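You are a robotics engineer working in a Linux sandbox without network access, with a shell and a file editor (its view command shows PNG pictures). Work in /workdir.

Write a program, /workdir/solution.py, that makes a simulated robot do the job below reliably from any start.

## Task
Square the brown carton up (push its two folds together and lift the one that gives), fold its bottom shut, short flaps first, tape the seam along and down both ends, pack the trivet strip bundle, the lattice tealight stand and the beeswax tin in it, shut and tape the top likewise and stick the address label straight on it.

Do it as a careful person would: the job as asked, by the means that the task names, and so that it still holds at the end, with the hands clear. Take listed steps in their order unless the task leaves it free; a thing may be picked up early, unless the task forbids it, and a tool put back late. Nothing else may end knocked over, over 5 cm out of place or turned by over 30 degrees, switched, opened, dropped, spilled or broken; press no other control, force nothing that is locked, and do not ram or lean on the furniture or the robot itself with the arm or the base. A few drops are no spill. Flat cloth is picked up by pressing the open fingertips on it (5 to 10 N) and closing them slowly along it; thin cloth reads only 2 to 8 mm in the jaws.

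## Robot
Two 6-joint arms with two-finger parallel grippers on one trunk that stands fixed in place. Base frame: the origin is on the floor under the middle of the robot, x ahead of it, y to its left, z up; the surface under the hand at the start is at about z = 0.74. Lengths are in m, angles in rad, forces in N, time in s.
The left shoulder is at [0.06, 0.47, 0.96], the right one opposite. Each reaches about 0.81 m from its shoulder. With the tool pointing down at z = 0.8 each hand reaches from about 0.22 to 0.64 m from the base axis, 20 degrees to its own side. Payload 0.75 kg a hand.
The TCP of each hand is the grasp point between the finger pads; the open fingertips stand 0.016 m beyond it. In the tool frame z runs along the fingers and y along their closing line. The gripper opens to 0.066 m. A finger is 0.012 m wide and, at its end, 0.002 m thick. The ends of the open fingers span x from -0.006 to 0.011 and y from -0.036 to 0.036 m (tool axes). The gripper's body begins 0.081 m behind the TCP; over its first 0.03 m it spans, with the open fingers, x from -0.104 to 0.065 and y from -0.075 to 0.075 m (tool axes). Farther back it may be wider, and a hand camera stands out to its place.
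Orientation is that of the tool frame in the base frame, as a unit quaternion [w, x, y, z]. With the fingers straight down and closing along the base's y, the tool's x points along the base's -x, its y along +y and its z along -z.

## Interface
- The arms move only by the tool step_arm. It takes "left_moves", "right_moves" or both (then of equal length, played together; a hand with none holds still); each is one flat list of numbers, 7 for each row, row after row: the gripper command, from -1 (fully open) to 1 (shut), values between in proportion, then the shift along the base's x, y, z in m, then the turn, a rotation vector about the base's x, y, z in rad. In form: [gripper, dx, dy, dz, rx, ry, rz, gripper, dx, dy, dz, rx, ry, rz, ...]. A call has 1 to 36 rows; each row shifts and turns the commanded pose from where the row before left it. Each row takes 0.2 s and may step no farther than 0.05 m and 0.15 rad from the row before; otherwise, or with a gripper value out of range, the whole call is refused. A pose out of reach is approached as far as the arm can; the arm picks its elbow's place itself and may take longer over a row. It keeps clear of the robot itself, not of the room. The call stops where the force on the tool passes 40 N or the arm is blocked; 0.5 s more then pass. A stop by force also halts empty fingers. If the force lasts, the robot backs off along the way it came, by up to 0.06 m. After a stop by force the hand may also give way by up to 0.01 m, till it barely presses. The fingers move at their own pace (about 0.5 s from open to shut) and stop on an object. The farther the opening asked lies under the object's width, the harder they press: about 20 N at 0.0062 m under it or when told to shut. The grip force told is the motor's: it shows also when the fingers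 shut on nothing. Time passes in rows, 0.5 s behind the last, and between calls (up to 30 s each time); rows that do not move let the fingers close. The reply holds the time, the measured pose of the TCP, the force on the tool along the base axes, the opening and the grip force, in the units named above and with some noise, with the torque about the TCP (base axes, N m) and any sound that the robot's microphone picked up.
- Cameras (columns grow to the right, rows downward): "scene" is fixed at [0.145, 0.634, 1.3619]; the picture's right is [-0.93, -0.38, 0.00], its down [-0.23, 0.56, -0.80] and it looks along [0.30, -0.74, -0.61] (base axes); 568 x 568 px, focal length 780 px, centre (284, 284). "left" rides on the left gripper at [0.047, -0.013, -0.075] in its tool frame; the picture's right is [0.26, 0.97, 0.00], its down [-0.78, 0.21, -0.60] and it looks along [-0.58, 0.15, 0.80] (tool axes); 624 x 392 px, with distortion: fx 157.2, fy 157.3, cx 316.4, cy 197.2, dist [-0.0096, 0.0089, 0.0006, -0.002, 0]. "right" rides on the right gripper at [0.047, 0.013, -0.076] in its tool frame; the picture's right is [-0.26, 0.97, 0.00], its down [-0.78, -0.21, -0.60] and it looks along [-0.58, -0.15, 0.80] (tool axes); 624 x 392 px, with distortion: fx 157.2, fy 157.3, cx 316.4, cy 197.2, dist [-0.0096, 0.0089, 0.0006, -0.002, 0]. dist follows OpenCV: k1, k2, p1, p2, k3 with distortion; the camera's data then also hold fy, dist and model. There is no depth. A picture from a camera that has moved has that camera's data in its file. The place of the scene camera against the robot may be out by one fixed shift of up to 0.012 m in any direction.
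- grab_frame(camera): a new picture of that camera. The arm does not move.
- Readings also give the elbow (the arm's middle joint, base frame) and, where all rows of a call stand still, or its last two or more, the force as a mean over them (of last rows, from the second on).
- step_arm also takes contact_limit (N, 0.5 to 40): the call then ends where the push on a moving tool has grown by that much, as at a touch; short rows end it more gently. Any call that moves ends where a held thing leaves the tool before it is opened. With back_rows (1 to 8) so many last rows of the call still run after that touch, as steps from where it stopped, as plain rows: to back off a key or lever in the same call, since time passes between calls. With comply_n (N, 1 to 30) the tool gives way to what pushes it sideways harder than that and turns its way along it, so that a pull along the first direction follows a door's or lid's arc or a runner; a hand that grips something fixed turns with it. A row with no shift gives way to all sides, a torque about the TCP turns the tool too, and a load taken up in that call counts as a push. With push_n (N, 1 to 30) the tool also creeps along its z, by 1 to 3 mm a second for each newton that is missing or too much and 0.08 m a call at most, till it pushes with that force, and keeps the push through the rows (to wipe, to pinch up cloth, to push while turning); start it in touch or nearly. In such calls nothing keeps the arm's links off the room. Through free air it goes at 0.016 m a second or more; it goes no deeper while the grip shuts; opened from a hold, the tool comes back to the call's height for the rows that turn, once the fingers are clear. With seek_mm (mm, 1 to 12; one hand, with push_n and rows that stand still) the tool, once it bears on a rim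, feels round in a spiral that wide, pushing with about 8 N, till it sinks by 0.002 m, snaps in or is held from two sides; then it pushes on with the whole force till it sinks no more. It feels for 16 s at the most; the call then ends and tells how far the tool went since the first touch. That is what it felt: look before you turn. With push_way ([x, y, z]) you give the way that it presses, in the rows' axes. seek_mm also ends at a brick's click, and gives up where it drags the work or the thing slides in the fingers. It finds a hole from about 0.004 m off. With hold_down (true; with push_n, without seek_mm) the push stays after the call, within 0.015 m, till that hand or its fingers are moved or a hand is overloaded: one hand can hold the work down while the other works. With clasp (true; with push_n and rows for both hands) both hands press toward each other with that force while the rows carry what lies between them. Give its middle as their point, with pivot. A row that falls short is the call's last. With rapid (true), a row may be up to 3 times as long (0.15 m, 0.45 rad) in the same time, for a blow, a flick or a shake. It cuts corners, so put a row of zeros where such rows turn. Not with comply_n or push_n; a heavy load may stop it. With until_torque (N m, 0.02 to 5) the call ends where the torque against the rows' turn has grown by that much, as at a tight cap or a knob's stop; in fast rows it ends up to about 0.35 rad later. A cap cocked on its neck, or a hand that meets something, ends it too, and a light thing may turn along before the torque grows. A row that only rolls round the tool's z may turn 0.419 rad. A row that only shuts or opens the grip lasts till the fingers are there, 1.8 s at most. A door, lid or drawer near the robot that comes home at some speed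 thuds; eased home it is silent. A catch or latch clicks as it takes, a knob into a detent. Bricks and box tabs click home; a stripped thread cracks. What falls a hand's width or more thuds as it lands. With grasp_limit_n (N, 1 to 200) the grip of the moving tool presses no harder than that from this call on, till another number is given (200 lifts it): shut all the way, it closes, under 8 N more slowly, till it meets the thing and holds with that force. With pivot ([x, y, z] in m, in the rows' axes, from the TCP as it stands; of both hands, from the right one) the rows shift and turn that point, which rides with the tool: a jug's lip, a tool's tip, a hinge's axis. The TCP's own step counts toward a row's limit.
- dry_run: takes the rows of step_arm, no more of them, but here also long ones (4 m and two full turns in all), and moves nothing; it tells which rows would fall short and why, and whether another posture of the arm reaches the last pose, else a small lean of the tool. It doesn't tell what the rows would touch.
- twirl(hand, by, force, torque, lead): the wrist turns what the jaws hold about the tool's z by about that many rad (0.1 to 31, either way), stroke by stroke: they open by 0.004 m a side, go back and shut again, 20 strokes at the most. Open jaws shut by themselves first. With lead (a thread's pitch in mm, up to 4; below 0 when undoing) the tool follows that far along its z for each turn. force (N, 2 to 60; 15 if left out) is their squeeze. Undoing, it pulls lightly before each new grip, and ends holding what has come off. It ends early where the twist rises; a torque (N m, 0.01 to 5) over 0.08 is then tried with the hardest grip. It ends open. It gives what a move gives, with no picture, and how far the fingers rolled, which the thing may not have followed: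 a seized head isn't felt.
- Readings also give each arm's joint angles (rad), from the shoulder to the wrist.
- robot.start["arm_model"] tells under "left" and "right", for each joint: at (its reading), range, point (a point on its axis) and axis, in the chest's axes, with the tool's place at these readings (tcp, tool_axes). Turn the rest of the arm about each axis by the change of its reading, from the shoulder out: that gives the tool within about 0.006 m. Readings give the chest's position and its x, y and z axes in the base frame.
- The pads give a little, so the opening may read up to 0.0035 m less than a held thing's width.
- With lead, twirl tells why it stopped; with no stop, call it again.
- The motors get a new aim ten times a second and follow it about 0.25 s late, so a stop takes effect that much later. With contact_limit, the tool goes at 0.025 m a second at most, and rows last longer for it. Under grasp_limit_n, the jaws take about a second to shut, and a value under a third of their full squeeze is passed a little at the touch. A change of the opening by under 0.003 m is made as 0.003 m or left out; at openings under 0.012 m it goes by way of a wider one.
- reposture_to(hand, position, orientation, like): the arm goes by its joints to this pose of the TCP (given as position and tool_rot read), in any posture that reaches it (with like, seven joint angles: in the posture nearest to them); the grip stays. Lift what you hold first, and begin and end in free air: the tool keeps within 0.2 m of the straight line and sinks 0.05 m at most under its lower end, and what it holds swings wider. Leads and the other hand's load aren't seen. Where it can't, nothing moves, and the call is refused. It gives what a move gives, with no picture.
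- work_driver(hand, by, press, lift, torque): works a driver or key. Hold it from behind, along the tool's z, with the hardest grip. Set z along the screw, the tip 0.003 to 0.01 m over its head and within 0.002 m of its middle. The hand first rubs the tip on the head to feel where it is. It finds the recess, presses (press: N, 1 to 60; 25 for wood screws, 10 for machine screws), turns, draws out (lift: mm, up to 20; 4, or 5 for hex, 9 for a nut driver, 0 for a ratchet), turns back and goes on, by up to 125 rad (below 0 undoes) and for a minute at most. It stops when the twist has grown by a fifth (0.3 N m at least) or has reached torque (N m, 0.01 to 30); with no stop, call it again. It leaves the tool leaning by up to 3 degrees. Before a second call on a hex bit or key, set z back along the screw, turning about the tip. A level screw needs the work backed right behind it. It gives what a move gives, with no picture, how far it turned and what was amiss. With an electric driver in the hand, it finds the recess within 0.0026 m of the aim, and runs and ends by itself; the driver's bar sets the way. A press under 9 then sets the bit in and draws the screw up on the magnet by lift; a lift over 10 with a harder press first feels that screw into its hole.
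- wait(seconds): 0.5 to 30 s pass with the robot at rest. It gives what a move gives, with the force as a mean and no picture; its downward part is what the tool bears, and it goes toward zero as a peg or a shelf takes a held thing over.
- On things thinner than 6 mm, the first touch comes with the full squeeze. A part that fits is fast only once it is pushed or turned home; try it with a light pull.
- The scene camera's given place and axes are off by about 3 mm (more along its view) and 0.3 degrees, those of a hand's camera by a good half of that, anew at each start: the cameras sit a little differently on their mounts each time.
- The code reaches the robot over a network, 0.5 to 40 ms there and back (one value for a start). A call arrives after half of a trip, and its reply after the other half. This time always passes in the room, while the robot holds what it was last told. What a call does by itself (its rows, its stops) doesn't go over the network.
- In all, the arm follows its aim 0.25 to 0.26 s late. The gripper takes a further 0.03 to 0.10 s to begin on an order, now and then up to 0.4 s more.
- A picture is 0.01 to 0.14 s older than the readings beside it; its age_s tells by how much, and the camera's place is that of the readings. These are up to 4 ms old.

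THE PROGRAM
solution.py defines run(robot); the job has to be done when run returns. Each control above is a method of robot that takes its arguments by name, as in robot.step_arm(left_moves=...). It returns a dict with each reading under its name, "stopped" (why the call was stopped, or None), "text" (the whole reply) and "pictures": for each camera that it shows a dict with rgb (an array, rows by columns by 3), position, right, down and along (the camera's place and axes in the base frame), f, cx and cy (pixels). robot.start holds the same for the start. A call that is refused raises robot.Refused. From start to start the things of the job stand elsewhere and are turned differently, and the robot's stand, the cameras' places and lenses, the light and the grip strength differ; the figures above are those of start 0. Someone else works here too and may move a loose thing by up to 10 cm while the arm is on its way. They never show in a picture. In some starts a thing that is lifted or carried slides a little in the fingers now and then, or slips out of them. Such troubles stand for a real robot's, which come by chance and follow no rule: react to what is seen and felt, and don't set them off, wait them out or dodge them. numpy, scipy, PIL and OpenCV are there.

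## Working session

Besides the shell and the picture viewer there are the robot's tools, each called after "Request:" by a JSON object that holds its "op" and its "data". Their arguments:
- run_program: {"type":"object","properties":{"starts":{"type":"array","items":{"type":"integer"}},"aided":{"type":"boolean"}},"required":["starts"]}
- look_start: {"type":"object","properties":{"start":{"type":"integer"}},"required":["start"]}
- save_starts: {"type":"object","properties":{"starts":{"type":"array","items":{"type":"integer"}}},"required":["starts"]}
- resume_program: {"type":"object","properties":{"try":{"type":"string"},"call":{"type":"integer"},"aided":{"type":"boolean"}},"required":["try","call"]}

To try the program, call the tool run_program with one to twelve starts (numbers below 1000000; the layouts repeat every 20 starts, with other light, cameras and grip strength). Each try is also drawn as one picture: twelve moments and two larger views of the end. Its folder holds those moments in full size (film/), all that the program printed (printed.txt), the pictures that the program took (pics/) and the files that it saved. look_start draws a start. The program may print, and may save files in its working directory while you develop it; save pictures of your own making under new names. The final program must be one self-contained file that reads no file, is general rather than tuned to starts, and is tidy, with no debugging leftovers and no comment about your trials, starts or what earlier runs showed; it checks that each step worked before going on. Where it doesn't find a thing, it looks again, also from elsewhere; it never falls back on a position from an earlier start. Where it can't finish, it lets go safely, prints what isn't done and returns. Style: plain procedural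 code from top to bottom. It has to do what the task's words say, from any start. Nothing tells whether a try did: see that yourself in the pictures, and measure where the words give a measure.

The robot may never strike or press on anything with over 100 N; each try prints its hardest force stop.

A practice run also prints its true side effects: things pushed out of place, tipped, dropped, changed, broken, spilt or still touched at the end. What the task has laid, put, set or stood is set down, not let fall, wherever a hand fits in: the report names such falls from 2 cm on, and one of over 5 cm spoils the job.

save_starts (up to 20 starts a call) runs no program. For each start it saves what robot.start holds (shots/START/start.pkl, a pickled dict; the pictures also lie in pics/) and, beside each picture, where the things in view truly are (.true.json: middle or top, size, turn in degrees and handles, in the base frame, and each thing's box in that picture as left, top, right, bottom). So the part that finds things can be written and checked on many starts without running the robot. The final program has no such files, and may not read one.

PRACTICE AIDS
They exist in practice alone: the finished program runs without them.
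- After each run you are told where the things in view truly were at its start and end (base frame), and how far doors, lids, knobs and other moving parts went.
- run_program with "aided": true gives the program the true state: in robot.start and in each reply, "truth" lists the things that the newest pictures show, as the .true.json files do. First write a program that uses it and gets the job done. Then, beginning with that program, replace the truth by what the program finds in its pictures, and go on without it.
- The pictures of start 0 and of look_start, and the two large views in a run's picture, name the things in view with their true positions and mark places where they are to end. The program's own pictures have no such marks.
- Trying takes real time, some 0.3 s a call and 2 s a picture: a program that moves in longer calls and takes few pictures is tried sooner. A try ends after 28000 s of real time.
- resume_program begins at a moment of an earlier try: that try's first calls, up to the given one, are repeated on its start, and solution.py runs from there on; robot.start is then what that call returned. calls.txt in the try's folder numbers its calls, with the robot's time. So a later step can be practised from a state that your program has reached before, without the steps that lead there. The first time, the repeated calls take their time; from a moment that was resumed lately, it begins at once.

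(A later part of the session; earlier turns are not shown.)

```bash
cd /workdir; cat dev/src/c_vision.py dev/src/d_find.py
```

```text
# ---------------------------------------------------------------- pictures

def ramp(values, low, high):
    return np.clip((values - low) / (high - low), 0, 1)


def colours(rgb):
    """Brightness and warmth, and how well each pixel fits each class of colour."""
    smooth = cv2.GaussianBlur(rgb.astype("f4"), (0, 0), 0.7) + 12
    light = np.log(smooth)
    tints = light[..., :2] - light[..., 1:]
    grey = np.vstack([tints[np.abs(tints).sum(-1) < 0.22][::16], np.zeros((1, 2), "f4")])
    red, yellow = np.moveaxis(tints - np.median(grey, 0), -1, 0)
    warmth = smooth[..., 0] - smooth[..., 2]
    card = np.maximum(ramp(red + yellow, 0.15, 0.27), ramp(smooth[..., 0], 255, 262) * ramp(warmth, 25, 40))
    return {"light": smooth[..., 1], "warmth": warmth, "card": card,
            "red": ramp(red, 0.42, 0.55), "yellow": ramp(yellow - red, 0.15, 0.25),
            "wood": card * ramp(red - yellow, -0.08, -0.03) * ramp(red, 0.55, 0.42),
            "white": ramp(light[..., 1], 4.95, 5.25) * (1 - card)}


def take(name):
    """A new picture, with what is needed to work out where its camera truly was."""
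    shot = call("grab_frame", camera=name)["pictures"][name]
    picture = {"name": name, "rgb": shot["rgb"], **colours(shot["rgb"]), "place": vec(*shot["position"]),
               "axes": np.column_stack([shot["right"], shot["down"], shot["along"]]),
               "focal": vec(shot["f"], shot.get("fy", shot["f"])), "centre": vec(shot["cx"], shot["cy"]),
               "lens": shot.get("dist", np.zeros(5)),
               "joints": {hand: read_joints(hand) for hand in HANDS},
               "parts": {hand: ARM[hand]["load"] + hand_boxes(opening(hand)) for hand in HANDS}}
    return {**picture, "clear": unhidden(picture)}


def unhidden(picture):
    """Which pixels of a picture the robot does not cover."""
    height, width = picture["card"].shape
    pixels = np.stack(np.meshgrid(np.arange(2, width, 4), np.arange(2, height, 4)), -1)
    rays = np.dstack([(pixels - picture["centre"]) / picture["focal"], np.ones(pixels.shape[:2])])
    covered = hidden(2 * rays.reshape(-1, 3), seen_from(robot_boxes(picture), *camera_pose(picture)))
    clear = cv2.resize(1.0 - covered.reshape(rays.shape[:2]), (width - 4, height - 4))
    return np.pad(clear, 2).astype("f4")


def camera_pose(picture, x=None):
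    """Where the camera was, by the calibration x."""
    x = BELIEF["x"] if x is None else x
    name, p, R = picture["name"], picture["place"], picture["axes"]
    mount = x[MOUNT[name]]
    p, R = p + R @ mount[:3], R @ rotation(mount[3:])
    if name == "scene":
        return p, R
    read_p, read_R = forward(name, picture["joints"][name])
    true_p, true_R = forward(name, picture["joints"][name] + x[ZERO[name]])
    return true_p + true_R @ read_R.T @ (p - read_p), true_R @ read_R.T @ R


def project(picture, points):
    """The pixels of points that are given in the camera's axes."""
    x, y = (np.clip(points[..., i] / np.maximum(points[..., 2], 1e-3), -3, 3) for i in (0, 1))
    k1, k2, p1, p2, k3 = picture["lens"]
    r2 = x * x + y * y
    k = 1 + r2 * (k1 + r2 * (k2 + r2 * k3))
    bent = [x * k + 2 * p1 * x * y + p2 * (r2 + 2 * x * x), y * k + p1 * (r2 + 2 * y * y) + 2 * p2 * x * y]
    return np.stack(bent, -1) * picture["focal"] + picture["centre"]


def in_frame(picture, points):
    pixels = project(picture, points)
    size = vec(*picture["rgb"].shape[1::-1])
    return (points[..., 2] > 0.03) & (pixels > 2).all(-1) & (pixels < size - 3).all(-1)


def lookup(image, pixels):
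    flat = pixels.reshape(len(pixels), -1, 2).astype("f4")
    values = cv2.remap(image, flat, None, cv2.INTER_LINEAR, borderMode=cv2.BORDER_REPLICATE)
    return values.reshape(pixels.shape[:-1] + image.shape[2:])


# Things are modelled as boxes: (middles, axes, half sizes), one row for each box.

def as_boxes(boxes):
    return tuple(np.array(column) for column in zip(*boxes))


def seen_from(boxes, p, R):
    return (boxes[0] - p) @ R, R.T @ boxes[1], boxes[2]


def hidden(points, boxes):
    """Which of the points, in the camera's axes, lie behind one of the boxes."""
    middles, axes, halves = boxes
    origin = -np.einsum("kij,ki->kj", axes, middles)[:, None]
    rays = points @ axes + 1e-12
    halves = np.maximum(halves - 0.0004, 1e-5)[:, None]
    a, b = (-halves - origin) / rays, (halves - origin) / rays
    enter, leave = np.minimum(a, b).max(-1), np.maximum(a, b).min(-1)
    return ((enter < leave) & (enter < 0.999) & (leave > 0)).any(0)


DECK = vec(0, 0, 0.815), np.eye(3), vec(0.175, 0.6, 0.02)
FINGER = ((0.004, 0.012, 0.010, 0.0035), (-0.021, 0.013, 0.017, 0.007), (-0.046, 0.012, 0.023, 0.0095),
          (-0.07, 0.012, 0.025, 0.012))
BODY = [(vec(0, 0, -0.098), vec(0.022, 0.075, 0.017)), (vec(0.045, 0, -0.1), vec(0.02, 0.035, 0.022)),
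        (vec(-0.05, 0, -0.135), vec(0.054, 0.035, 0.03)), (vec(0, 0, -0.165), vec(0.04, 0.04, 0.05))]


def hand_boxes(gap):
    """The fingers and the body of a gripper, in its tool's axes."""
    fingers = [(vec(0.002, s * (gap / 2 + thickness - 0.001), z), vec(width, thickness, length))
               for s in (1, -1) for z, length, width, thickness in FINGER]
    return [(middle, np.eye(3), half) for middle, half in fingers + BODY]


def moved(boxes, p, R):
    return [(p + R @ middle, R @ axes, half) for middle, axes, half in boxes]


def robot_boxes(picture):
    """The parts of the robot that may hide something in a picture."""
    boxes = [DECK]
    for hand in HANDS:
        p, R, points, _ = chain(hand, picture["joints"][hand] + BELIEF["x"][ZERO[hand]])
        parts = picture["parts"][hand]
        boxes += moved(parts[:-len(BODY)] if hand == picture["name"] else parts, p, R)
        for a, b in ((points[1], points[2]), (points[2], points[4])):
            half = vec(0.04, 0.045, np.linalg.norm(b - a) / 2 + 0.02)
            boxes.append(((a + b) / 2, frame(b - a, Z + 0.01 * X), half))
    return as_boxes(boxes)


def edge_points(halves, spacing):
    """Points along the boxes' edges: their box, their place in it and the edge's direction."""
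    rows = [(k, np.insert(vec(*signs), axis, t) * half, np.eye(3)[axis])
            for k, half in enumerate(halves) for axis in range(3)
            for signs in itertools.product((-1, 1), repeat=2)
            for count in [int(2 * half[axis] / spacing)]
            for t in (np.arange(count) + 0.5) / max(count, 1) * 2 - 1]
    return tuple(np.array(column) for column in zip(*rows))


def placed(edges, boxes, chosen=slice(None), along=0):
    box, place, direction = (column[chosen] for column in edges)
    return boxes[0][box] + np.einsum("nij,nj->ni", boxes[1][box], place + along * direction)


def edge_profiles(picture, colour, boxes, points, across, reach):
    """For each point of a model's edges: how much like that edge the pixels across it look."""
    pixels, along = project(picture, points), across[:, ::-1] * vec(1, -1)
    steps = np.arange(-reach, reach + 1.0)
    grid = (pixels[:, None, None] + steps[:, None, None] * across[:, None, None]
            + vec(-2, 0, 2)[:, None] * along[:, None, None])
    strips = lookup(np.dstack([picture["light"], 1.5 * picture["warmth"], colour]), grid)
    strips[..., :2] /= strips[..., :1].mean((1, 2), keepdims=True)
    mean = strips.mean(2)
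    slope = np.linalg.norm(np.gradient(mean[..., :2], axis=1), axis=-1)
    slant = np.linalg.norm(strips[:, :, 2, :2] - strips[:, :, 0, :2], axis=-1) / 4
    strength = np.maximum(slope - 1.5 * slant - 0.008, 0)
    peaks = (slope == maximum_filter1d(slope, 3, axis=1)) * strength / (strength + 0.04)
    aside = np.c_[2.5 * across / picture["focal"], np.zeros(len(points))] * points[:, 2:]
    outline = hidden(9 * (points + aside), boxes) * 1.0 - hidden(9 * (points - aside), boxes)
    padded = np.pad(mean[..., 2], ((0, 0), (3, 3)), "edge")
    ahead, behind = padded[:, 6:], padded[:, :-6]
    inside = np.where(outline[:, None] > 0, ahead, behind)
    right_colours = np.where(outline[:, None] == 0, 0.6 * np.maximum(ahead, behind),
                             0.25 * inside + 0.75 * np.maximum(outline[:, None] * (ahead - behind), 0))
    return peaks * right_colours, slope, outline != 0


def search(profiles, weights, J, start, spread):
    """Samples ever closer round the step of the parameters that puts most points on edges."""
    reach, rows = profiles.shape[1] // 2, np.arange(len(J))
    step = np.zeros(len(start))
    for _ in range(4):
        blur = max(0.9, 0.35 * np.sqrt(np.median(np.einsum("ni,ij,nj->n", J, spread, J))))
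        soft = np.max([np.roll(profiles, k, 1) * np.exp(-k * k / (2 * blur * blur))
                       for k in range(-int(2 * blur), int(2 * blur) + 1)], axis=0)
        soft[:, [0, -1]] = 0
        tries = np.vstack([step, CHANCE.multivariate_normal(step, spread, 600)])
        places = np.clip(np.rint(tries @ J.T + reach), 0, 2 * reach).astype(int)
        merit = soft[rows, places] @ weights - 0.003 * weights.sum() * ((start + tries) ** 2).sum(1)
        best = tries[np.argsort(-merit)[:30]]
        step, spread = best.mean(0), 0.25 * spread + 0.75 * np.cov(best.T)
    return step, spread


def refine(profiles, slope, weights, J, start):
    """Least squares on the nearest edges: the step, its information and each point's support."""
    reach, rows = profiles.shape[1] // 2, np.arange(len(J))
    steps, step = np.arange(-reach, reach + 1.0), np.zeros(len(start))
    for _ in range(3):
        near = profiles * np.exp(-(steps - (J @ step)[:, None]) ** 2 / 3.4)
        k = np.clip(near.argmax(1), 1, 2 * reach - 1)
        support = near[rows, k]
        low, mid, high = (slope[rows, k + j] for j in (-1, 0, 1))
        found = steps[k] + np.clip(0.5 * (low - high) / np.minimum(low + high - 2 * mid, -1e-6), -0.5, 0.5)
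        weighted = 0.25 * J.T * support * weights
        step = np.linalg.solve(weighted @ J + np.eye(len(step)), weighted @ found - start)
    return step, weighted @ J, support


def in_sight(picture, edges, boxes, robot):
    """The edge points that can be seen: their numbers and places, the way across them and their weights."""
    points = placed(edges, boxes)
    chosen = np.flatnonzero(in_frame(picture, points))
    chosen = chosen[~hidden(points[chosen], boxes)]
    chosen = chosen[~hidden(points[chosen], robot)]
    along = project(picture, placed(edges, boxes, chosen, 0.002)) - project(picture, points[chosen])
    length = np.linalg.norm(along, axis=1) + 1e-9
    return chosen, points[chosen], along[:, ::-1] * vec(-1, 1) / length[:, None], np.minimum(2 * length, 1)


def fit_edges(picture, colour, edges, model, covariance):
    """Fits model(y), boxes in the camera's axes, to a picture; y is near 0 by the covariance.

    Gives y, its information, a score, the visible outline and the share of it that was found.
    """
    root = np.linalg.cholesky(covariance)
    w, spread = np.zeros(len(root)), np.eye(len(root))
    robot = seen_from(robot_boxes(picture), *camera_pose(picture))
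    for turn in range(7):
        boxes = model(root @ w)
        chosen, points, across, weights = in_sight(picture, edges, boxes, robot)
        if len(chosen) < 10:
            return {"y": 0 * w, "information": 0 * spread, "score": 0, "share": 0, "outline": 3}
        pixels = project(picture, points)
        J = np.array([((project(picture, placed(edges, model(root @ (w + 0.01 * e)), chosen)) - pixels)
                       * across).sum(1) / 0.01 for e in np.eye(len(w))]).T
        reach = int(np.clip(2.5 * np.percentile(np.einsum("ni,ij,nj->n", J, spread, J), 80) ** 0.5, 6, 60))
        profiles, slope, outline = edge_profiles(picture, colour, boxes, points, across, reach)
        if turn < 4:
            step, spread = search(profiles, weights, J, w, spread)
            spread = (4 if turn < 3 else 0) * spread + 1e-4 * np.eye(len(w))
        else:
            step, information, support = refine(profiles, slope, weights, J, w)
        w = w + step
    back, length = np.linalg.inv(root), weights @ outline + 3
    return {"y": root @ w, "information": back.T @ information @ back, "score": support @ weights,
            "share": ((support > 0.1) * weights) @ outline / length, "outline": length}


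CHANCE = np.random.default_rng(0)


# ---------------------------------------------------------------- the carton's model
# Its x runs along the long walls and its z toward the top flaps. The walls are numbered
# round it, 0 and 2 being the long ones; flaps 0 to 3 are their top flaps and 4 to 7 their
# bottom flaps. A flap's angle is 0 in line with its wall and 90 when shut, and the corner
# angle between walls 0 and 3 is 2 when the carton lies flat and 90 when it is square.

LENGTH, WIDTH, CARD, FLAP = 0.21, 0.14, 0.0035, 0.07
HINGE = (0.0505, 0.047) * 2
END, FLANK, LID = LENGTH / 2 + CARD, WIDTH / 2 + CARD, HINGE[0] + CARD / 2
PANELS = 0.5 * np.array([(LENGTH, 2 * HINGE[0], CARD), (WIDTH, 2 * HINGE[1], CARD)] * 2
                        + [(LENGTH - 2 * CARD, FLAP, CARD), (WIDTH - 2 * CARD, FLAP, CARD)] * 4)
CARTON_EDGES = edge_points(PANELS, 0.008)

# One belief holds the joints' zero errors, the cameras' mounts and the carton's state.
ZERO = {"left": slice(0, 6), "right": slice(6, 12)}
MOUNT = {"left": slice(12, 18), "right": slice(18, 24), "scene": slice(24, 30)}
PLACE, TURN, CORNER, FLAPS, CARTON = slice(30, 33), slice(33, 36), 36, slice(37, 45), slice(30, 45)
RIG_SPREAD = vec(*[0.035, 0.01, 0.012, 0.07, 0.035, 0.06] * 2, *([0.0018] * 3 + [0.003] * 3) * 2,
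                 *[0.012] * 3, *[0.006] * 3)
BELIEF = {}


def folds(corner):
    """The four folds between the walls, in the carton's axes."""
    short, long = WIDTH * compass(-corner), LENGTH * X
    return np.array([-long - short, long - short, long + short, short - long]) / 2


def carton(x=None):
    """The carton's middle, axes, corner angle and flap angles."""
    x = BELIEF["x"] if x is None else x
    return x[PLACE].copy(), rotation(x[TURN]) @ BELIEF["axes"], x[CORNER], x[FLAPS].copy()


def carton_boxes(p, R, corner, flaps):
    middles, axes = np.zeros((12, 3)), np.zeros((12, 3, 3))
    ends = folds(corner)
    for wall in range(4):
        a, b = ends[wall], ends[(wall + 1) % 4]
        along = unit(b - a)
        out = vec(-along[1], along[0], 0)
        middles[wall], axes[wall] = (a + b + CARD * out) / 2, (along, Z, out)
        for flap, up in ((wall, Z), (wall + 4, -Z)):
            c, s = cos(flaps[flap]), sin(flaps[flap])
            middles[flap + 4] = middles[wall] + HINGE[wall] * up + FLAP / 2 * (c * up - s * out)
            axes[flap + 4] = along, c * up - s * out, c * out + s * up
    return middles @ R.T + p, R @ axes.transpose(0, 2, 1), PANELS


def expect(p=None, R=None, corner=None, flaps=None):
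    """Sets what the carton should be like after a step; flaps maps numbers to angles."""
    x = BELIEF["x"]
    now = carton()
    BELIEF["axes"], x[TURN] = now[1] if R is None else R, 0
    x[PLACE], x[CORNER] = now[0] if p is None else p, now[2] if corner is None else corner
    for flap, angle in (flaps or {}).items():
        x[FLAPS][flap] = angle


def doubt(slide=0.004, yaw=1.5, corner=0.0, flaps=None, rise=0.0005, tilt=0.2):
    """Widens the belief by how far the carton may have got from what is expected."""
    angles = [(flaps or {}).get(flap, 0.2) for flap in range(8)]
    if carton()[3][4] > 80:
        corner, angles[4:] = 0, [0.1] * 4
    spread = vec(slide, slide, rise, *np.radians([tilt, tilt, yaw]), corner, *angles)
    BELIEF["P"][CARTON, CARTON] += np.diag(spread ** 2)


def observe(picture):
    """Improves the belief by the carton's edges in a picture, if they fit; gives the fit."""
    def relative(x):
        eye, axes = camera_pose(picture, x)
        p, R, corner, flaps = carton(x)
        return (p - eye) @ axes, axes.T @ R, np.r_[corner, flaps]

    def change(x):
        p, R, shape = relative(x)
        return np.r_[p - start[0], turn_between(start[1], R), shape - start[2]]

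    def model(y):
        shape = start[2] + y[6:]
        return carton_boxes(start[0] + y[:3], rotation(y[3:6]) @ start[1], shape[0], shape[1:])

    x, P = BELIEF["x"], BELIEF["P"]
    start = relative(x)
    H = np.array([change(x + 1e-4 * e) / 1e-4 for e in np.eye(len(x))]).T
    C = H @ P @ H.T + np.diag(vec(*[0.0007] * 3, *[0.003] * 3, 0.1, *[0.4] * 8) ** 2)
    fit = max((fit_edges(picture, picture["card"], CARTON_EDGES, model, C) for _ in range(2)),
              key=lambda f: f["score"])
    if fit["share"] < 0.5 or fit["score"] < 12:
        return {**fit, "score": 0}
    gain = P @ H.T @ np.linalg.inv(C)
    left = np.linalg.inv(np.linalg.inv(C) + fit["information"])
    BELIEF.update(x=x + gain @ fit["y"], P=P - gain @ (C - left) @ gain.T)
    return fit


def explain(pictures, guesses=((NIL, 0),)):
    """Tries shifts and turns of the carton, each with the pictures in both orders, and keeps the best.

    Gives the share of the carton's outline that the pictures then show, and a score.
    """
    start, outcomes = dict(BELIEF), []
    for (offset, turn), order in itertools.product(guesses, (pictures, pictures[::-1])[:len(pictures)]):
        BELIEF.update(start, x=start["x"].copy())
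        expect(carton()[0] + offset, about(Z, turn) @ carton()[1])
        fits = [observe(picture) for picture in order]
        share = np.average([fit["share"] for fit in fits], weights=[fit["outline"] for fit in fits])
        score = sum(fit["score"] for fit in fits)
        outcomes.append((share * (score > 0), score, dict(BELIEF)))
    share, score, belief = max(outcomes, key=lambda outcome: outcome[0] ** 2 * outcome[1])
    BELIEF.update(belief)
    return share, score


def brown_places(pictures, far):
    """The shifts and turns of the carton by which most of it falls on brown pixels."""
    p = carton()[0]
    points = placed(CARTON_EDGES, carton_boxes(*carton()))[::4] - p
    offsets, turns = patch(NIL, 0.121, far, 0.01).reshape(-1, 3), range(-48, 49, 8)
    merits = np.zeros((len(turns), len(offsets)))
    for picture in pictures:
        eye, axes = camera_pose(picture)
        worth = picture["clear"] * (3 * cv2.dilate(picture["card"], np.ones((5, 5))) - 2)
        for k, turn in enumerate(turns):
            rays = (p + offsets[:, None] + points @ about(Z, turn).T - eye) @ axes
            merits[k] += (lookup(worth, project(picture, rays)) * in_frame(picture, rays)).mean(1)
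    guesses = []
    for _ in range(4):
        k, best = np.unravel_index(merits.argmax(), merits.shape)
        guesses.append((offsets[best], turns[k]))
        merits[max(k - 1, 0):k + 2, np.linalg.norm(offsets - offsets[best], axis=1) < 0.025] = -np.inf
    return guesses


def upper_flaps():
    """The numbers of the flaps on top, the long ones first; none while the carton lies."""
    up = carton()[1][2, 2]
    return [flap + 4 * (up < 0) for flap in (0, 2, 1, 3) if abs(up) > 0.8]


def flap_angle(flap, pictures):
    """The angle at which the edges of a flap fit the pictures best."""
    p, R, corner, flaps = carton()
    box, place, direction = edge_points(PANELS[flap + 4][None], 0.005)
    edges = [column[place[:, 1] > 0.01 - FLAP / 2] for column in (box + flap + 4, place, direction)]
    angles = np.r_[flaps[flap], -60:111:2]
    merits = 6.0 * np.exp(-((angles - flaps[flap]) / 15) ** 2)
    for picture in pictures:
        eye = camera_pose(picture)
        robot = seen_from(robot_boxes(picture), *eye)
        for k, angle in enumerate(angles):
            flaps[flap] = angle
            boxes = seen_from(carton_boxes(p, R, corner, flaps), *eye)
            chosen, points, across, weights = in_sight(picture, edges, boxes, robot)
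            if len(chosen):
                profiles = edge_profiles(picture, picture["card"], boxes, points, across, 4)[0]
                merits[k] += ((profiles * np.exp(-np.arange(-4, 5) ** 2 / 5)).max(1) - 0.07) @ weights
    return angles[merits.argmax()]


# ---------------------------------------------------------------- finding things

SURVEY = {
    "left": ((-0.5, 0.3, 0.9, -0.1, 1.9, 1.5), (-0.6, 0.0, 1.9, -0.9, 0.7, 0.6),
             (-1.1, 0.7, 0.8, 0.0, 1.5, 0.6), (-1.2, 0.2, 1.8, 0.7, 0.4, -1.0),
             (-1.0, 0.2, 1.8, -0.7, 0.6, -1.7)),
    "right": ((-0.3, -0.1, 1.6, -0.2, 1.8, -2.1), (-0.9, 0.2, 2.0, 0.7, 1.7, 0.3),
              (0.0, -0.3, 2.4, 1.0, 0.9, -1.0), (0.6, 0.2, 1.0, -0.3, 1.8, -1.7),
              (0.6, 0.2, 1.4, -0.2, 1.7, -0.4), (0.9, 0.3, 1.4, -0.1, 1.3, 1.0))}


def survey(turn):
    """Pictures of the whole table from many sides, first by one hand and then by the other."""
    pictures = []
    travel({hand: vec(*HOME[hand], 0, 1.5, 0) for hand in HANDS}, dict.fromkeys(HANDS, OPEN))
    for hand in HANDS:
        for q in SURVEY[hand]:
            swing({hand: [vec(*q) + vec(0, 0, 0, turn, 0, 0)] * 2})
            pictures.append(take(hand))
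        pictures.append(take("scene"))
        go_home(hand)
    return pictures


def patch(middle, half_x, half_y, cell):
    """A level grid of points."""
    x, y = (cell * np.arange(-int(half / cell), int(half / cell) + 1) for half in (half_x, half_y))
    return level(middle) + np.stack(np.meshgrid(x, y, [0], indexing="ij"), -1)[:, :, 0]


def mosaic(pictures, colour, points):
    """How much of a colour the pictures show at the points, the steeper views counting more."""
    total, weight = np.zeros((2, *points.shape[:-1]))
    walls = carton_boxes(*carton())
    for picture in pictures:
        eye, axes = camera_pose(picture)
        rays = (points - eye) @ axes
        steep = (eye[2] - points[..., 2]) / np.linalg.norm(rays, axis=-1)
        pixels = project(picture, rays)
        seen = lookup(picture["clear"], pixels) * (rays[..., 2] > 0.03) * (steep > 0.35) * steep ** 2
        if upper_flaps():
            seen[seen > 0] *= ~hidden(rays[seen > 0], seen_from(walls, eye, axes))
        total += seen * lookup(picture[colour], pixels)
        weight += seen
    return total / (weight + 1e-6)


def oblong(length, width, x0=0, y0=0):
    return lambda x, y: np.maximum(np.abs(x - x0) - length / 2, np.abs(y - y0) - width / 2)


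def disc(radius, x0=0, y0=0):
    return lambda x, y: np.hypot(x - x0, y - y0) - radius


def without(shape, cut):
    return lambda x, y: np.maximum(shape(x, y), -cut(x, y))


# A look is a list of (colour, height, outline); an outline gives the distance to its edge.
LOOKS = {
    "carton": [("card", 0.005, oblong(LENGTH + WIDTH, 2 * (HINGE[0] + FLAP)))],
    "trivet": [("wood", 0.019, lambda x, y: oblong(0.046, 0.042, 0.047)(np.abs(x), y)),
               ("white", 0.019, oblong(0.048, 0.042))],
    "stand": [("wood", height, without(oblong(0.052, 0.052), oblong(0.04, 0.04))) for height in (0.004, 0.038)]
    + [("white", 0.022, disc(0.018))],
    "tin": [("yellow", 0.02, disc(0.02))],
    "label": [("white", 0.075, oblong(0.114, 0.076))],
    "leaflet": [("white", 0.005, oblong(0.03, 0.42, 0.015))],
    "gun": [("red", 0.04, oblong(0.12, 0.022)), ("red", 0.054, disc(0.035, 0.13, 0.024))],
    "upturned gun": [("red", 0.033, oblong(0.12, 0.022)),
                     ("card", 0.04, without(disc(0.055, 0.13, -0.024), oblong(0.2, 0.08, 0.13)))]}
EXTENT = {"carton": 0.24, "trivet": 0.09, "stand": 0.05, "tin": 0.035, "label": 0.085,
          "leaflet": 0.24, "gun": 0.2, "upturned gun": 0.2}
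YAWS = {"carton": range(-180, 0, 3), "trivet": range(-90, 90, 6), "stand": range(0, 90, 10), "tin": [0],
        "label": range(-90, 90, 5), "leaflet": range(-30, 30, 3), 
        "gun": range(-180, 180, 4), "upturned gun": range(-180, 180, 4)}
TABLE_TOP = vec(0.44, -0.22, 0), 0.34, 0.68


def best_match(name, pictures, area, cell, yaws):
    """How well, where and at which heading the look of a thing best fits within an area."""
    grid = patch(area[0], area[1] + EXTENT[name], area[2] + EXTENT[name], cell)
    allowed = (np.abs(grid - level(area[0]))[..., :2] <= area[1:]).all(-1)
    views = [mosaic(pictures, colour, grid + (TABLE + area[0][2] + height) * Z) for colour, height, _ in LOOKS[name]]
    found = []
    for yaw in yaws:
        x, y, _ = np.moveaxis(patch(NIL, EXTENT[name], EXTENT[name], cell) @ about(Z, yaw), -1, 0)
        merit = 0
        for view, (_, _, outline) in zip(views, LOOKS[name]):
            inside = ramp(outline(x, y), cell / 2, -cell / 2)
            border = (outline(x, y) < 0.006 + 0.1 * EXTENT[name]) - inside
            kernel = inside / inside.sum() - (0.5 if name == "carton" else 1) * border / border.sum()
            merit = merit + allowed * cv2.filter2D(view, -1, kernel) / len(views)
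        found.append((merit.max(), yaw, np.unravel_index(merit.argmax(), merit.shape)))
    merit, yaw, cell = max(found)
    return merit, grid[cell] + area[0] * Z, yaw


def locate(name, pictures, area=TABLE_TOP):
    """The merit, place and heading of a thing on the table."""
    _, place, yaw = best_match(name, pictures, area, 0.004, YAWS[name])
    return best_match(name, pictures, (place, 0.006, 0.006), 0.001, yaw + np.arange(-6, 7) * (name != "tin"))


def lying(yaw):
    """The axes of the carton when it lies on its front wall."""
    return np.column_stack([compass(yaw), -Z, compass(yaw + 90)])


def calibrate(pictures):
    """Finds the flat carton, either way round, and fits the arms and cameras to it."""
    _, place, yaw = best_match("carton", pictures, (vec(0.35, -0.22, 0), 0.2, 0.3), 0.006, YAWS["carton"])
    prior = np.diag(RIG_SPREAD ** -2)
    for hand in HANDS:
        J = jacobian(hand, vec(*HOME[hand], 0, 1.5, 0))
        prior[ZERO[hand], ZERO[hand]] += J.T @ J / 0.012 ** 2
    outcomes = []
    for turn in (0, 180):
        BELIEF.update(x=np.zeros(45))
        expect(place + (TABLE + CARD + WIDTH * sin(2) / 2) * Z, lying(yaw + turn), 2)
        for _ in range(2):
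            BELIEF["P"] = np.pad(np.linalg.inv(prior), (0, 15))
            doubt(0.015, 3, rise=0.0002, tilt=0.05)
            scores = [observe(picture)["score"] for picture in pictures]
        outcomes.append((sum(scores), np.count_nonzero(scores), dict(BELIEF)))
    _, fitted, belief = max(outcomes, key=lambda outcome: outcome[0])
    BELIEF.update(belief)
    return fitted >= 7


THING = {}
SURE = {"trivet": 0.5, "stand": 0.24, "tin": 0.4, "label": 0.55, "leaflet": 0.3, "gun": 0.45, "upturned gun": 0.45}


def find_everything():
    """Calibrates and notes where each thing is; looks round again if something is missing."""
    pictures, wanted = [], (*GOODS, "label", "leaflet", "gun")
    for turn in (0, 0.15):
        pictures += survey(turn)
        if calibrate(pictures):
            found = {name: locate(name, pictures) for name in wanted}
            THING.update({name: seen[1:] for name, seen in found.items() if seen[0] > SURE[name]})
            if len(THING) == len(wanted):
                SITE["gun"] = THING["gun"]
                return
    raise RuntimeError(f"found only {list(THING)}")


def fit_carton(pictures, far=0.121):
    """Fits the carton to pictures, searching round if it is not in its place; tells how well it fits."""
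    before = dict(BELIEF)
    share = explain(pictures)[0]
    if share < 0.68:
        near = dict(BELIEF)
        BELIEF.update(before, P=before["P"].copy())
        doubt(0.01, 4)
        widened = BELIEF["P"]
        if explain(pictures, [(NIL, 0), *brown_places(pictures, far)])[0] > max(share + 0.06, 0.55):
            before["P"] = widened
        elif share > 0.42:
            BELIEF.update(near)
        else:
            BELIEF.update(before)
            return 0
    for flap in upper_flaps():
        uncovered = flap % 2 == 0 or carton()[3][upper_flaps()[:2]].min() < 30
        if uncovered and before["P"].diagonal()[FLAPS][flap] > 9:
            BELIEF["x"][FLAPS][flap] = flap_angle(flap, pictures)
    BELIEF.update(x=np.r_[before["x"][:CARTON.start], BELIEF["x"][CARTON]], P=before["P"])
    return explain(pictures)[0]


def look(*cameras, unless=None, far=0.121, **doubts):
    """Brings the belief about the carton up to date and gives the pictures.

    unless is the place, axes and corner angle that the carton has if the last step failed.
    """
    pictures = [take(camera) for camera in cameras or HANDS]
    other = {**BELIEF, "x": BELIEF["x"].copy(), "P": BELIEF["P"].copy()}
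    doubt(**doubts)
    share = fit_carton(pictures, far)
    if share < 0.68 and unless:
        first = dict(BELIEF)
        BELIEF.update(other)
        expect(*unless[:3])
        doubt(0.01, 4)
        if fit_carton(pictures) > share:
            raise RuntimeError("the carton has stayed as it was")
        BELIEF.update(first)
    if not share:
        raise RuntimeError("the carton is not to be seen where it should be")
    return pictures


def look_from_above():
    """Finds the carton and its flaps again after a mishap."""
    views = {hand: (SITE["spot"] + vec(0, 0.2 * SIDE[hand], 1.06), frame(-Z - 0.8 * SIDE[hand] * Y, Z), OPEN)
             for hand in HANDS}
    reach({hand: [view] for hand, view in views.items()})
    unsure = [flap for flap in upper_flaps() if carton()[3][flap] < 88]
    look(far=0.35, slide=0.01, yaw=5, corner=3 * (carton()[2] > 10), flaps=dict.fromkeys(unsure, 6))
```

```bash
cd /workdir; cat dev/src/e_carry.py dev/src/i_pack.py dev/src/z_run.py
```

```text
# ---------------------------------------------------------------- carrying the goods

GOODS = {"trivet": vec(0.14, 0.042, 0.019), "stand": vec(0.052, 0.052, 0.04), "tin": vec(0.05, 0.05, 0.02)}
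GRIP_HEIGHT = {"trivet": 0.023, "stand": 0.039, "tin": 0.022}
SYMMETRY = {"trivet": 180, "stand": 90, "tin": 30}
FLOOR = 0.012
LEANS = (0, 10, -10, 20, -20, 30, -30, 40, -40, 50, -50)


def block(middle, size):
    """A box that stands on the point middle."""
    return middle + size[2] / 2 * Z, np.eye(3), size / 2


def body(name, place, yaw):
    """The boxes of a thing. Its place is on the floor under it, the table's height being 0."""
    if name == "label":
        yaw = wrap(yaw, 180)
        parts = [block(0.026 * X, vec(0.116, 0.12, 0.076)), block(0.071 * Z, vec(0.116, 0.078, 0.005))]
    elif "gun" in name:
        parts = [block(NIL, vec(0.13, 0.03, 0.044)), block(vec(0.125, 0.024, 0), vec(0.12, 0.11, 0.058)),
                 block(vec(0.21, -0.02, 0), vec(0.08, 0.055, 0.058))]
    elif name == "leaflet":
        parts = [(vec(0.097 + s * 0.046, 0, 0.133), about(Y, -20 * s), vec(0.003, 0.21, 0.141)) for s in (1, -1)]
    elif name == "tin":
        parts = [(0.01 * Z, about(Z, a), GOODS[name] * vec(0.49, 0.13, 0.5)) for a in range(0, 180, 30)]
    else:
        parts = [block(NIL, GOODS[name])]
    return moved(parts, place + TABLE * Z, about(Z, yaw))


def obstacles(*but):
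    askew = max(0, *(0.55 * SIDE[hand] * BELIEF["x"][ZERO[hand]][0] for hand in HANDS))
    boxes = moved([DECK], askew * X, np.eye(3)) + [box for name in THING if name not in but for box in body(name, *THING[name])]
    return as_boxes(boxes + ([] if "carton" in but else list(zip(*carton_boxes(*carton())))))


def outline(boxes):
    boxes = as_boxes(boxes)
    return placed(edge_points(np.maximum(boxes[2], 0.005), 0.01), boxes)


def clearance(points, boxes):
    """How near the points come to the boxes."""
    beyond = np.abs((points - boxes[0][:, None]) @ boxes[1]) - boxes[2][:, None]
    return (np.linalg.norm(np.maximum(beyond, 0), axis=-1) + np.minimum(beyond.max(-1), 0)).min()


@functools.lru_cache(None)
def hand_points(gap):
    return outline(hand_boxes(gap))


def hand_room(p, R, boxes, points=hand_points(OPEN)):
    points = points @ R.T + p
    near = np.linalg.norm(np.maximum(np.abs(((p - boxes[0])[:, None] @ boxes[1])[:, 0]) - boxes[2], 0), axis=1) < 0.2
    return clearance(points, [column[near] for column in boxes]) if near.any() else 0.1


def grasps(hand, name, place, yaw, lean, boxes, letting_go=False):
    """The poses, with their room, in which a hand can hold a good at a place.

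    In the carton the hand may also tilt sideways, so that the good lands on one edge first.
    """
    found = []
    tight = letting_go and place[2] > 0
    tilts = (0, 8, -8, 14, -14) if tight else (0,)
    points = hand_points(GOODS[name][1] + 0.008 if tight else OPEN)
    for way, tilt in itertools.product(yaw + np.arange(0, 360, SYMMETRY[name]), tilts):
        R = about(compass(way), tilt) @ frame(sin(lean) * compass(way) - cos(lean) * Z, compass(way))
        p = place + (TABLE + GRIP_HEIGHT[name] + GOODS[name][1] / 2 * abs(sin(tilt))) * Z - 0.0025 * R[:, 0]
        if postures(hand, p + 0.07 * Z, R) and postures(hand, p, R):
            found.append((hand_room(p, R, boxes, points) - 0.00005 * abs(tilt), p, R))
    return sorted((g for g in found if g[0] > (0.0045 if tight else 0.003)), key=lambda g: -g[0])


def carry_path(start, end, height, turn):
    """Up from one grasp, across at a height while turning about the upright, and down to the other."""
    above = start[0] + 0.07 * Z, start[1]
    across = [(level(start[0] + t * (end[0] - start[0])) + height * Z, about(Z, t * turn) @ start[1])
              for t in np.r_[0, shares(max(8, abs(turn) / 7))]]
    return [above, start, above, *across, (across[-1][0], end[1]), end]


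def route(hand, name, origin, starts, ends, boxes):
    """The room, path and turn of the best way from one of some grasps to one of some others."""
    pairs = sorted(itertools.product(starts[:4], ends[:4]), key=lambda pair: -min(pair[0][0], pair[1][0]))
    for (room, *start), (other, *end) in pairs:
        short = wrap(heading(end[1][:, 1]) - heading(start[1][:, 1]))
        for turn, height in itertools.product((short, short - 360 * np.sign(short)), (0.87, 0.965)):
            path = carry_path(start, end, height, turn)
            if abs(turn) < 230 and best_posture(hand, path)[0] > 0.02:
                points = np.vstack([hand_points(OPEN), (outline(body(name, *origin)) - start[0]) @ start[1]])
                if all(hand_room(*aim, boxes, points) > 0.005 for aim in path[3:-2]):
                    return min(room, other, 0.016), path, turn
    return 0, None, 0


def plan_carry(name, targets):
    """The best way found of taking a good to one of the targets, which come in order of merit."""
    boxes = obstacles(name)
    picks = {(hand, lean): grasps(hand, name, *THING[name], lean, boxes) for hand in HANDS for lean in LEANS}
    best = (0, None)
    for rank, target in enumerate(itertools.islice(targets, 60) if any(picks.values()) else []):
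        for (hand, lean), starts in picks.items():
            worth = 1 - abs(lean) / 160 - rank / 80
            if starts and worth * min(starts[0][0], 0.016) > best[0]:
                ends = grasps(hand, name, *target, lean, boxes, letting_go=True)
                room, path, turn = route(hand, name, THING[name], starts, ends, boxes)
                if worth * room > best[0]:
                    best = worth * room, (hand, path, (target[0], THING[name][1] + turn))
    return best[1]


def overhead(hand, p, R):
    """The highest pose over a given one that is worth going to and within reach."""
    usable = [q for q in postures(hand, p, R) if leeway(hand, [(p, R)], q) > -0.06]
    for up in np.arange(0.98 - p[2], 0, -0.02):
        if usable and all(leeway(hand, [(p + (up + 0.02) * Z, R)], q) > -0.1 for q in usable):
            return p + up * Z, R
    return p, R


def refind(name, hand):
    """Looks for a thing from where the hand is; tells whether it is still in its place."""
    place, yaw = THING[name]
    pictures = [take(hand)]
    merit, *seen = locate(name, pictures, (place, 0.02, 0.02))
    if merit > SURE[name] and np.linalg.norm(seen[0] - place) < 0.018:
        THING[name] = seen[0], yaw + wrap(seen[1] - yaw, SYMMETRY.get(name, 360)) * (name != "tin")
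        return True
    return False


def in_carton(place):
    p, R, _, _ = carton()
    return R[2, 2] > 0.8 and (np.abs(level(place - p) @ R)[:2] < (END, FLANK)).all()


def search_for(*names):
    """Looks for a thing that has been moved, by any of its looks, from ever more sides; gives the one that fits."""
    pictures, last = [], level(THING[names[0]][0])
    views = [(hand, vec(*q)) for hand in HANDS for q in SURVEY[hand] if hand_room(*forward(hand, q), obstacles()) > 0.025]
    for hand, q in sorted(views, key=lambda view: np.linalg.norm(level(forward(*view)[0]) - last)):
        stand_back(OTHER[hand])
        travel({hand: q}, {hand: OPEN})
        pictures.append(take(hand))
        go_home(hand)
        if len(pictures) > 2:
            area = (last, 0.16, 0.16) if len(pictures) < 6 else TABLE_TOP
            (merit, place, yaw), name = max(((locate(name, pictures, area), name) for name in names),
                                            key=lambda found: found[0][0])
            if merit > SURE[name]:
                THING[name] = place + FLOOR * in_carton(place) * Z, yaw
                return name
    raise RuntimeError(f"the {names[0]} is lost")


def carry(name, find_targets):
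    """Takes a good to one of the targets; tells whether any of them was within reach."""
    for _ in range(6):
        plan = plan_carry(name, find_targets())
        if not plan:
            return False
        hand, path, target = plan
        place, yaw = THING[name]
        stand_back(OTHER[hand])
        reach({hand: [(*overhead(hand, *path[0]), OPEN)] + path})
        go({hand: path[0]})
        seen = refind(name, hand)
        turn = about(Z, THING[name][1] - yaw)
        start = THING[name][0] + turn @ (path[1][0] - place), turn @ path[1][1]
        path = carry_path(start, path[-1], path[3][0][2], target[1] - THING[name][1])
        fits = leeway(hand, path, ARM[hand]["q"]) > 0 and hand_room(*start, obstacles(name)) > 0.002
        arrived = seen and fits and pick_and_put(hand, name, path, target)
        go({hand: overhead(hand, ARM[hand]["p"], ARM[hand]["R"])}, step=0.02)
        go_home(hand)
        if arrived:
            return True
        if fits or not seen:
            search_for(name)
    raise RuntimeError(f"the {name} could not be carried")


def follow_carton(hand, end):
    """Looks at the carton past the load; gives the pose that lies in it as end did."""
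    p, R, _, _ = carton()
    doubt(0.002, 1)
    fit_carton([take(hand)])
    turn = about(Z, heading(carton()[1][:, 0]) - heading(R[:, 0]))
    return level(carton()[0]) + turn @ (end[0] - level(p)), turn @ end[1]


def pick_and_put(hand, name, path, target):
    """Grips gently, carries, sets down and lets go; tells whether the good came all the way."""
    def holding():
        return abs(opening(hand) - width) < 0.007

    width, (end, R), arrived = GOODS[name][1], path[-1], False
    go({hand: path[0]})
    settle(hand, within=0.002)
    back = inverse(hand, *path[3], ARM[hand]["q"])
    try:
        go({hand: path[1]}, step=0.015)
        go({hand: (None, None, width - 0.012)}, still=3, grasp_limit_n=12)
        if holding():
            ARM[hand]["load"] = moved(moved(body(name, *THING[name]), -path[1][0], np.eye(3)), NIL, path[1][1].T)
            go({hand: path[2]}, step=0.015)
            go({hand: path[3]})
            play({hand: path[4:-1]})
            if target[0][2]:
                end, R = follow_carton(hand, path[-1])
                go({hand: (level(end) + path[-2][0][2] * Z, R)})
            for up, step in ((0.07, 0.02), (0.008, 0.015)):
                go({hand: (end + up * Z,)}, step=step)
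                settle(hand, within=0.002)
            arrived = holding()
            go({hand: (end - 0.002 * Z,)}, step=0.004, free=False)
    except RuntimeError:
        if holding():
            go({hand: (level(ARM[hand]["p"]) + path[3][0][2] * Z,)})
            swing({hand: [back]})
            go({hand: path[1]}, step=0.015)
    if ARM[hand]["load"]:
        THING[name] = (target[0] + level(end - path[-1][0]), target[1]) if arrived else (level(pose(hand)[0]), 0)
    ARM[hand]["load"] = []
    go({hand: (None, None, min(width + 0.01, OPEN))}, still=1, grasp_limit_n=200)
    return arrived


def table_places(name, wish, busy=None):
    """Free places for a good among the other things, the nearest to the wished one first."""
    others = obstacles(name)
    leftmost = THING["label"][0][1] + 0.1
    shape = outline(body(name, NIL, 0))
    places = [vec(x, y, 0) for x in np.arange(0.26, 0.61, 0.02) for y in np.arange(leftmost - 0.03, -0.3, -0.02)]
    for place in sorted(places, key=lambda place: np.linalg.norm(place - wish)):
        for yaw in {"trivet": (0, 45, 90, 135), "stand": (0, 45), "tin": (0,)}[name]:
            points = shape @ about(Z, yaw).T + place
            on_table = points[:, 0].min() > 0.225 and points[:, 1].max() < leftmost
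            if on_table and clearance(points, others) > 0.012 and (busy is None or clearance(points, busy) > 0.007):
                yield place, yaw


def bring(name, find_targets):
    """Takes a good to one of the targets, if need be by way of places nearer to both arms."""
    def nearer():
        now = np.linalg.norm(THING[name][0] - middle)
        return itertools.takewhile(lambda place: np.linalg.norm(place[0] - middle) < now - 0.04, table_places(name, middle))

    middle = SITE["spot"] + vec(-0.04, 0.19, 0)
    while not carry(name, find_targets):
        if not carry(name, nearer):
            return False
    return True


def make_room(busy):
    """Moves aside those goods that are in the way, or that the standing carton would hem in."""
    def in_reach(name, place):
        shell = block(SITE["spot"] + TABLE * Z, vec(0.27, 2 * END, 0.17))
        boxes = as_boxes([*zip(*obstacles("carton", *GOODS)), shell])
        return any(room > 0.008 and best_posture("left", [(p, R), (p + 0.11 * Z, R)])[0] > 0.1
                   for lean in LEANS[:7] for room, p, R in grasps("left", name, *place, lean, boxes))

    def better_places(name):
        return lambda: (place for place in table_places(name, THING[name][0], busy) if in_reach(name, place))

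    def in_the_way():
        return [name for name in GOODS if clearance(outline(body(name, *THING[name])), busy) < 0.005]

    hemmed_in = [name for name in GOODS if name not in in_the_way() and not in_reach(name, THING[name])]
    for _ in range(3 * len(GOODS)):
        if any(bring(name, better_places(name)) for name in in_the_way()):
            continue
        if hemmed_in:
            bring(hemmed_in[-1], better_places(hemmed_in.pop()))
        elif not any(bring(name, lambda: table_places(name, THING[name][0], busy)) for name in in_the_way()):
            break
    if in_the_way():
        raise RuntimeError(f"there is no room to put the {in_the_way()[0]} aside")


# ---------------------------------------------------------------- packing

SLOTS = {"trivet": ((0.02, 0.023), (-0.02, 0.023), (-0.026, 0.023), (0.02, 0.02), (-0.02, 0.02)),
         "tin": ((-0.04, -0.036), (-0.036, -0.036)), "stand": ((0.028, -0.035), (0.033, -0.035))}


def finger_at(hand, point):
    """Shut fingertips by a long flap, a little to the left of the given point, where both arms reach."""
    slant = 0.15 * hinge(long_flaps()[hand])[1] - (0.7 if hand == "left" else -0.4) * seamwise()
    return *tip_at(point - 0.04 * seamwise(), frame(-Z - slant, Z + 0.5 * SIDE[hand] * X)), 0


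def lever(aim, angles, force):
    """Leads the long flaps through the angles, each hand pushing as hard as its flap turns out to need."""
    forces = dict.fromkeys(HANDS, force)
    for angle in angles:
        ways = {hand: np.sign(angles[0] - angles[-1]) * on_flap(long_flaps()[hand], angle, 0)[1] for hand in HANDS}
        go({hand: (*aim(hand, angle), forces[hand] * ways[hand]) for hand in HANDS}, step=0.004, free=False)
        for hand in HANDS:
            forces[hand] = np.clip(forces[hand] - ways[hand] @ lag(hand) / softness(hand, ways[hand]), 0, 10)
        print('   lever',round(angle),[(round(forces[h],1),(lag(h)*1000).round(0)) for h in HANDS])


def splay():
    """Bends the long flaps outward and holds them there, so that a hand fits in between."""
    def aim(hand, angle, back=0.0, up=0.0):
        point, normal = on_flap(long_flaps()[hand], max(angle, -88) if hand == "left" else angle, 0.054)
        return finger_at(hand, point - (0.004 + back) * normal + up * Z)

    approach(lambda hand: [aim(hand, 0, 0.015, 0.04), aim(hand, -100)], 0.05, slide=0.001)
    first = max(carton()[3][upper_flaps()[:2]])
    go(both(aim, first, 0.018, 0.04))
    go(both(aim, first, 0.018), step=0.015)
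    settle(*HANDS, within=0.002)
    go(both(aim, first), step=0.006, free=False)
    lever(aim, np.linspace(first, -100, 16)[1:], 1.5)
    call("wait", seconds=30)
    play({hand: [(*aim(hand, a, 0.002), (a + 55) / 15 * Z) for a in range(-95, -54, 8)]
          + [aim(hand, -40, 0.015, up) for up in (0.01, 0.04)] for hand in HANDS}, free=False)
    go({hand: (*aim(hand, -40, 0.015, 0.07)[:2], OPEN) for hand in HANDS})
    expect(flaps=dict(zip(long_flaps().values(), (-54, -62))))
    look(slide=0.006, yaw=3, flaps=dict.fromkeys(long_flaps().values(), 6))
    check_flaps(long_flaps().values(), -90, -38)


def unsplay():
    """Lifts the long flaps by their free edges and bends them back until they lean out only a little."""
    def aim(hand, angle, back=0.0, up=0.0):
        flap = long_flaps()[hand]
        angle = max(angle, carton()[3][flap])
        out = 0.006 + back + 0.018 * sin(max(angle, 0))
        return finger_at(hand, on_flap(flap, angle, FLAP)[0] + out * hinge(flap)[1] + (up - 0.016) * Z)

    if carton()[3][upper_flaps()[:2]].max() > -1:
        splay()
    first = min(carton()[3][upper_flaps()[:2]])
    approach(lambda hand: [aim(hand, first, 0.012, 0.04), aim(hand, 30)], 0.05, slide=0.001)
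    go(both(aim, first, 0.012, 0.04))
    go(both(aim, first, 0.012), step=0.015)
    settle(*HANDS, within=0.002)
    go(both(aim, first), step=0.006, free=False)
    lever(aim, np.linspace(first, 9, 12)[1:], 0)
    go(both(aim, -10, 0.01), step=0.006, free=False)
    go({hand: (*aim(hand, -10, 0.012, 0.06)[:2], OPEN) for hand in HANDS})
    expect(flaps=dict.fromkeys(long_flaps().values(), -10))
    look(slide=0.004, yaw=3, flaps=dict.fromkeys(long_flaps().values(), 6))
    check_flaps(long_flaps().values(), -25, -1)


def slots(name):
    """The free ones of a good's usual places in the carton, or else any that are free."""
    def free(offsets):
        places = [(level(p) + along * seamwise() + across * away(R) + FLOOR * Z, heading(seamwise()))
                  for along, across in offsets]
        return [(place, yaw) for place, yaw in places
                if clearance(outline(body(name, place + 0.008 * Z, yaw)), boxes) > 0.003]

    (p, R, _, _), boxes = carton(), obstacles(name)
    anywhere = itertools.product(np.linspace(-0.06, 0.06, 7), (-0.036, -0.018, 0, 0.018, 0.036))
    return free(SLOTS[name]) or free(sorted(anywhere, key=lambda offset: np.hypot(*vec(*offset) - SLOTS[name][0])))


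def stepping_stones(name):
    """Places on the table from where the right hand can carry a good into the carton."""
    boxes = obstacles(name)
    landings = {lean: sorted((g for slot in slots(name) for g in grasps("right", name, *slot, lean, boxes, True)),
                             key=lambda g: -g[0]) for lean in LEANS}
    near = itertools.islice(table_places(name, level(carton()[0]) + vec(-0.05, 0.2, 0)), 80)
    usable = (place for place in near if any(
        route("right", name, place, grasps("right", name, *place, lean, boxes), ends, boxes)[0] > 0.0045
        for lean, ends in landings.items() if ends))
    return itertools.islice(usable, 12)


def pack():
    """Sets the goods down side by side on the carton's floor, the trivet first if it can be."""
    def pack_one(name):
        if not carry(name, lambda: slots(name)) and not in_carton(THING[name][0]):
            if bring(name, lambda: stepping_stones(name)):
                carry(name, lambda: slots(name))
        return in_carton(THING[name][0])

    go_home(*HANDS)
    for _ in SLOTS:
        waiting = [name for name in SLOTS if not in_carton(THING[name][0])]
        if waiting and not any(pack_one(name) for name in waiting):
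            raise RuntimeError(f"the {waiting[0]} cannot be brought into the carton")


# ---------------------------------------------------------------- the job

def begin(robot):
    LINK.update(robot=robot, reading=robot.start)
    BELIEF.update(x=np.zeros(45), P=np.zeros((45, 45)), axes=np.eye(3))
    for hand in HANDS:
        ARM[hand] = {"gap": OPEN, "bias": np.zeros(6), "load": []}
        adopt(hand)


def let_go():
    """Stops pushing, lays the gun down if it is held, and takes the open hands up and away."""
    if GUN and ARM["right"]["gap"] == 0 and opening("right") > 0.015:
        with contextlib.suppress(RuntimeError):
            go({"right": gun_aim(0.28, 0.04, 8)}, step=0.02, free=False)
        put_gun()
    elif GUN:
        THING["gun"] = level(fingertips("right") + 0.1 * pose("right")[1][:, 2]), 0
    for hand in HANDS:
        with contextlib.suppress(RuntimeError):
            p, R = pose(hand)
            go({hand: (p - 0.03 * R[:, 2] + 0.02 * Z, R)}, step=0.01, free=False)
            go({hand: overhead(hand, ARM[hand]["p"], R)}, step=0.02, free=False)
        swing({hand: [at_home(hand, ARM[hand]["q"])]}, {hand: OPEN})
        reposture(hand, ARM[hand]["q"])


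def recover():
    """After a mishap: lets go, finds the carton anew and puts the gun and the carton back."""
    let_go()
    look_from_above()
    if GUN:
        fetch_gun()
    if upper_flaps() and carton()[3].min() > -30:
        strayed = np.linalg.norm(level(carton()[0]) - SITE["spot"]) > 0.025
        if strayed or hinge(upper_flap(Y))[1][1] < cos(12):
            with contextlib.suppress(RuntimeError):
                turn_carton(upper_flap(Y))


def insist(step, *arguments, tries=5):
    for attempt in range(1, tries + 1):
        try:
            if attempt > 1:
                recover()
            return step(*arguments)
        except RuntimeError as trouble:
            if attempt == tries:
                raise
            print(f"Trying again, as {trouble}.")


def turn(quarters):
    for _ in range(quarters):
        insist(turn_carton, upper_flap(-X))


def square_up():
    make_room(plan_site())
    insist(open_folds)
    insist(roll_over, onto_flaps, -Z)


def fold_shut():
    insist(crease_short_flaps)
    turn(1)
    insist(crease_long_flaps)
    turn(1)


def fold_bottom():
    insist(start_short_flaps)
    fold_shut()


def tape_seam():
    insist(tape_half)
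    turn(2)
    insist(tape_half)


def turn_over():
    insist(roll_over, onto_side, X)
    insist(roll_over, onto_bottom, Z)


def fill():
    SITE["spot"] = USUAL_SPOT
    insist(turn_carton, upper_flap(Y))
    insist(splay)
    insist(pack)
    insist(unsplay)


def put_label_on():
    stick_label(*insist(take_label, tries=3))


STEPS = (("find the things", find_everything), ("square the carton up", square_up),
         ("fold the bottom shut", fold_bottom), ("tape the bottom", tape_seam),
         ("turn the carton over", turn_over), ("pack the goods", fill), ("fold the top shut", fold_shut),
         ("tape the top", tape_seam), ("stick the label on", put_label_on))


def run(robot):
    begin(robot)
    for done, (_, step) in enumerate(STEPS):
        try:
            step()
        except RuntimeError as trouble:
            print(f"Stopped, as {trouble}. Not done: {', '.join(name for name, _ in STEPS[done:])}.")
            break
    with contextlib.suppress(RuntimeError):
        let_go()
```

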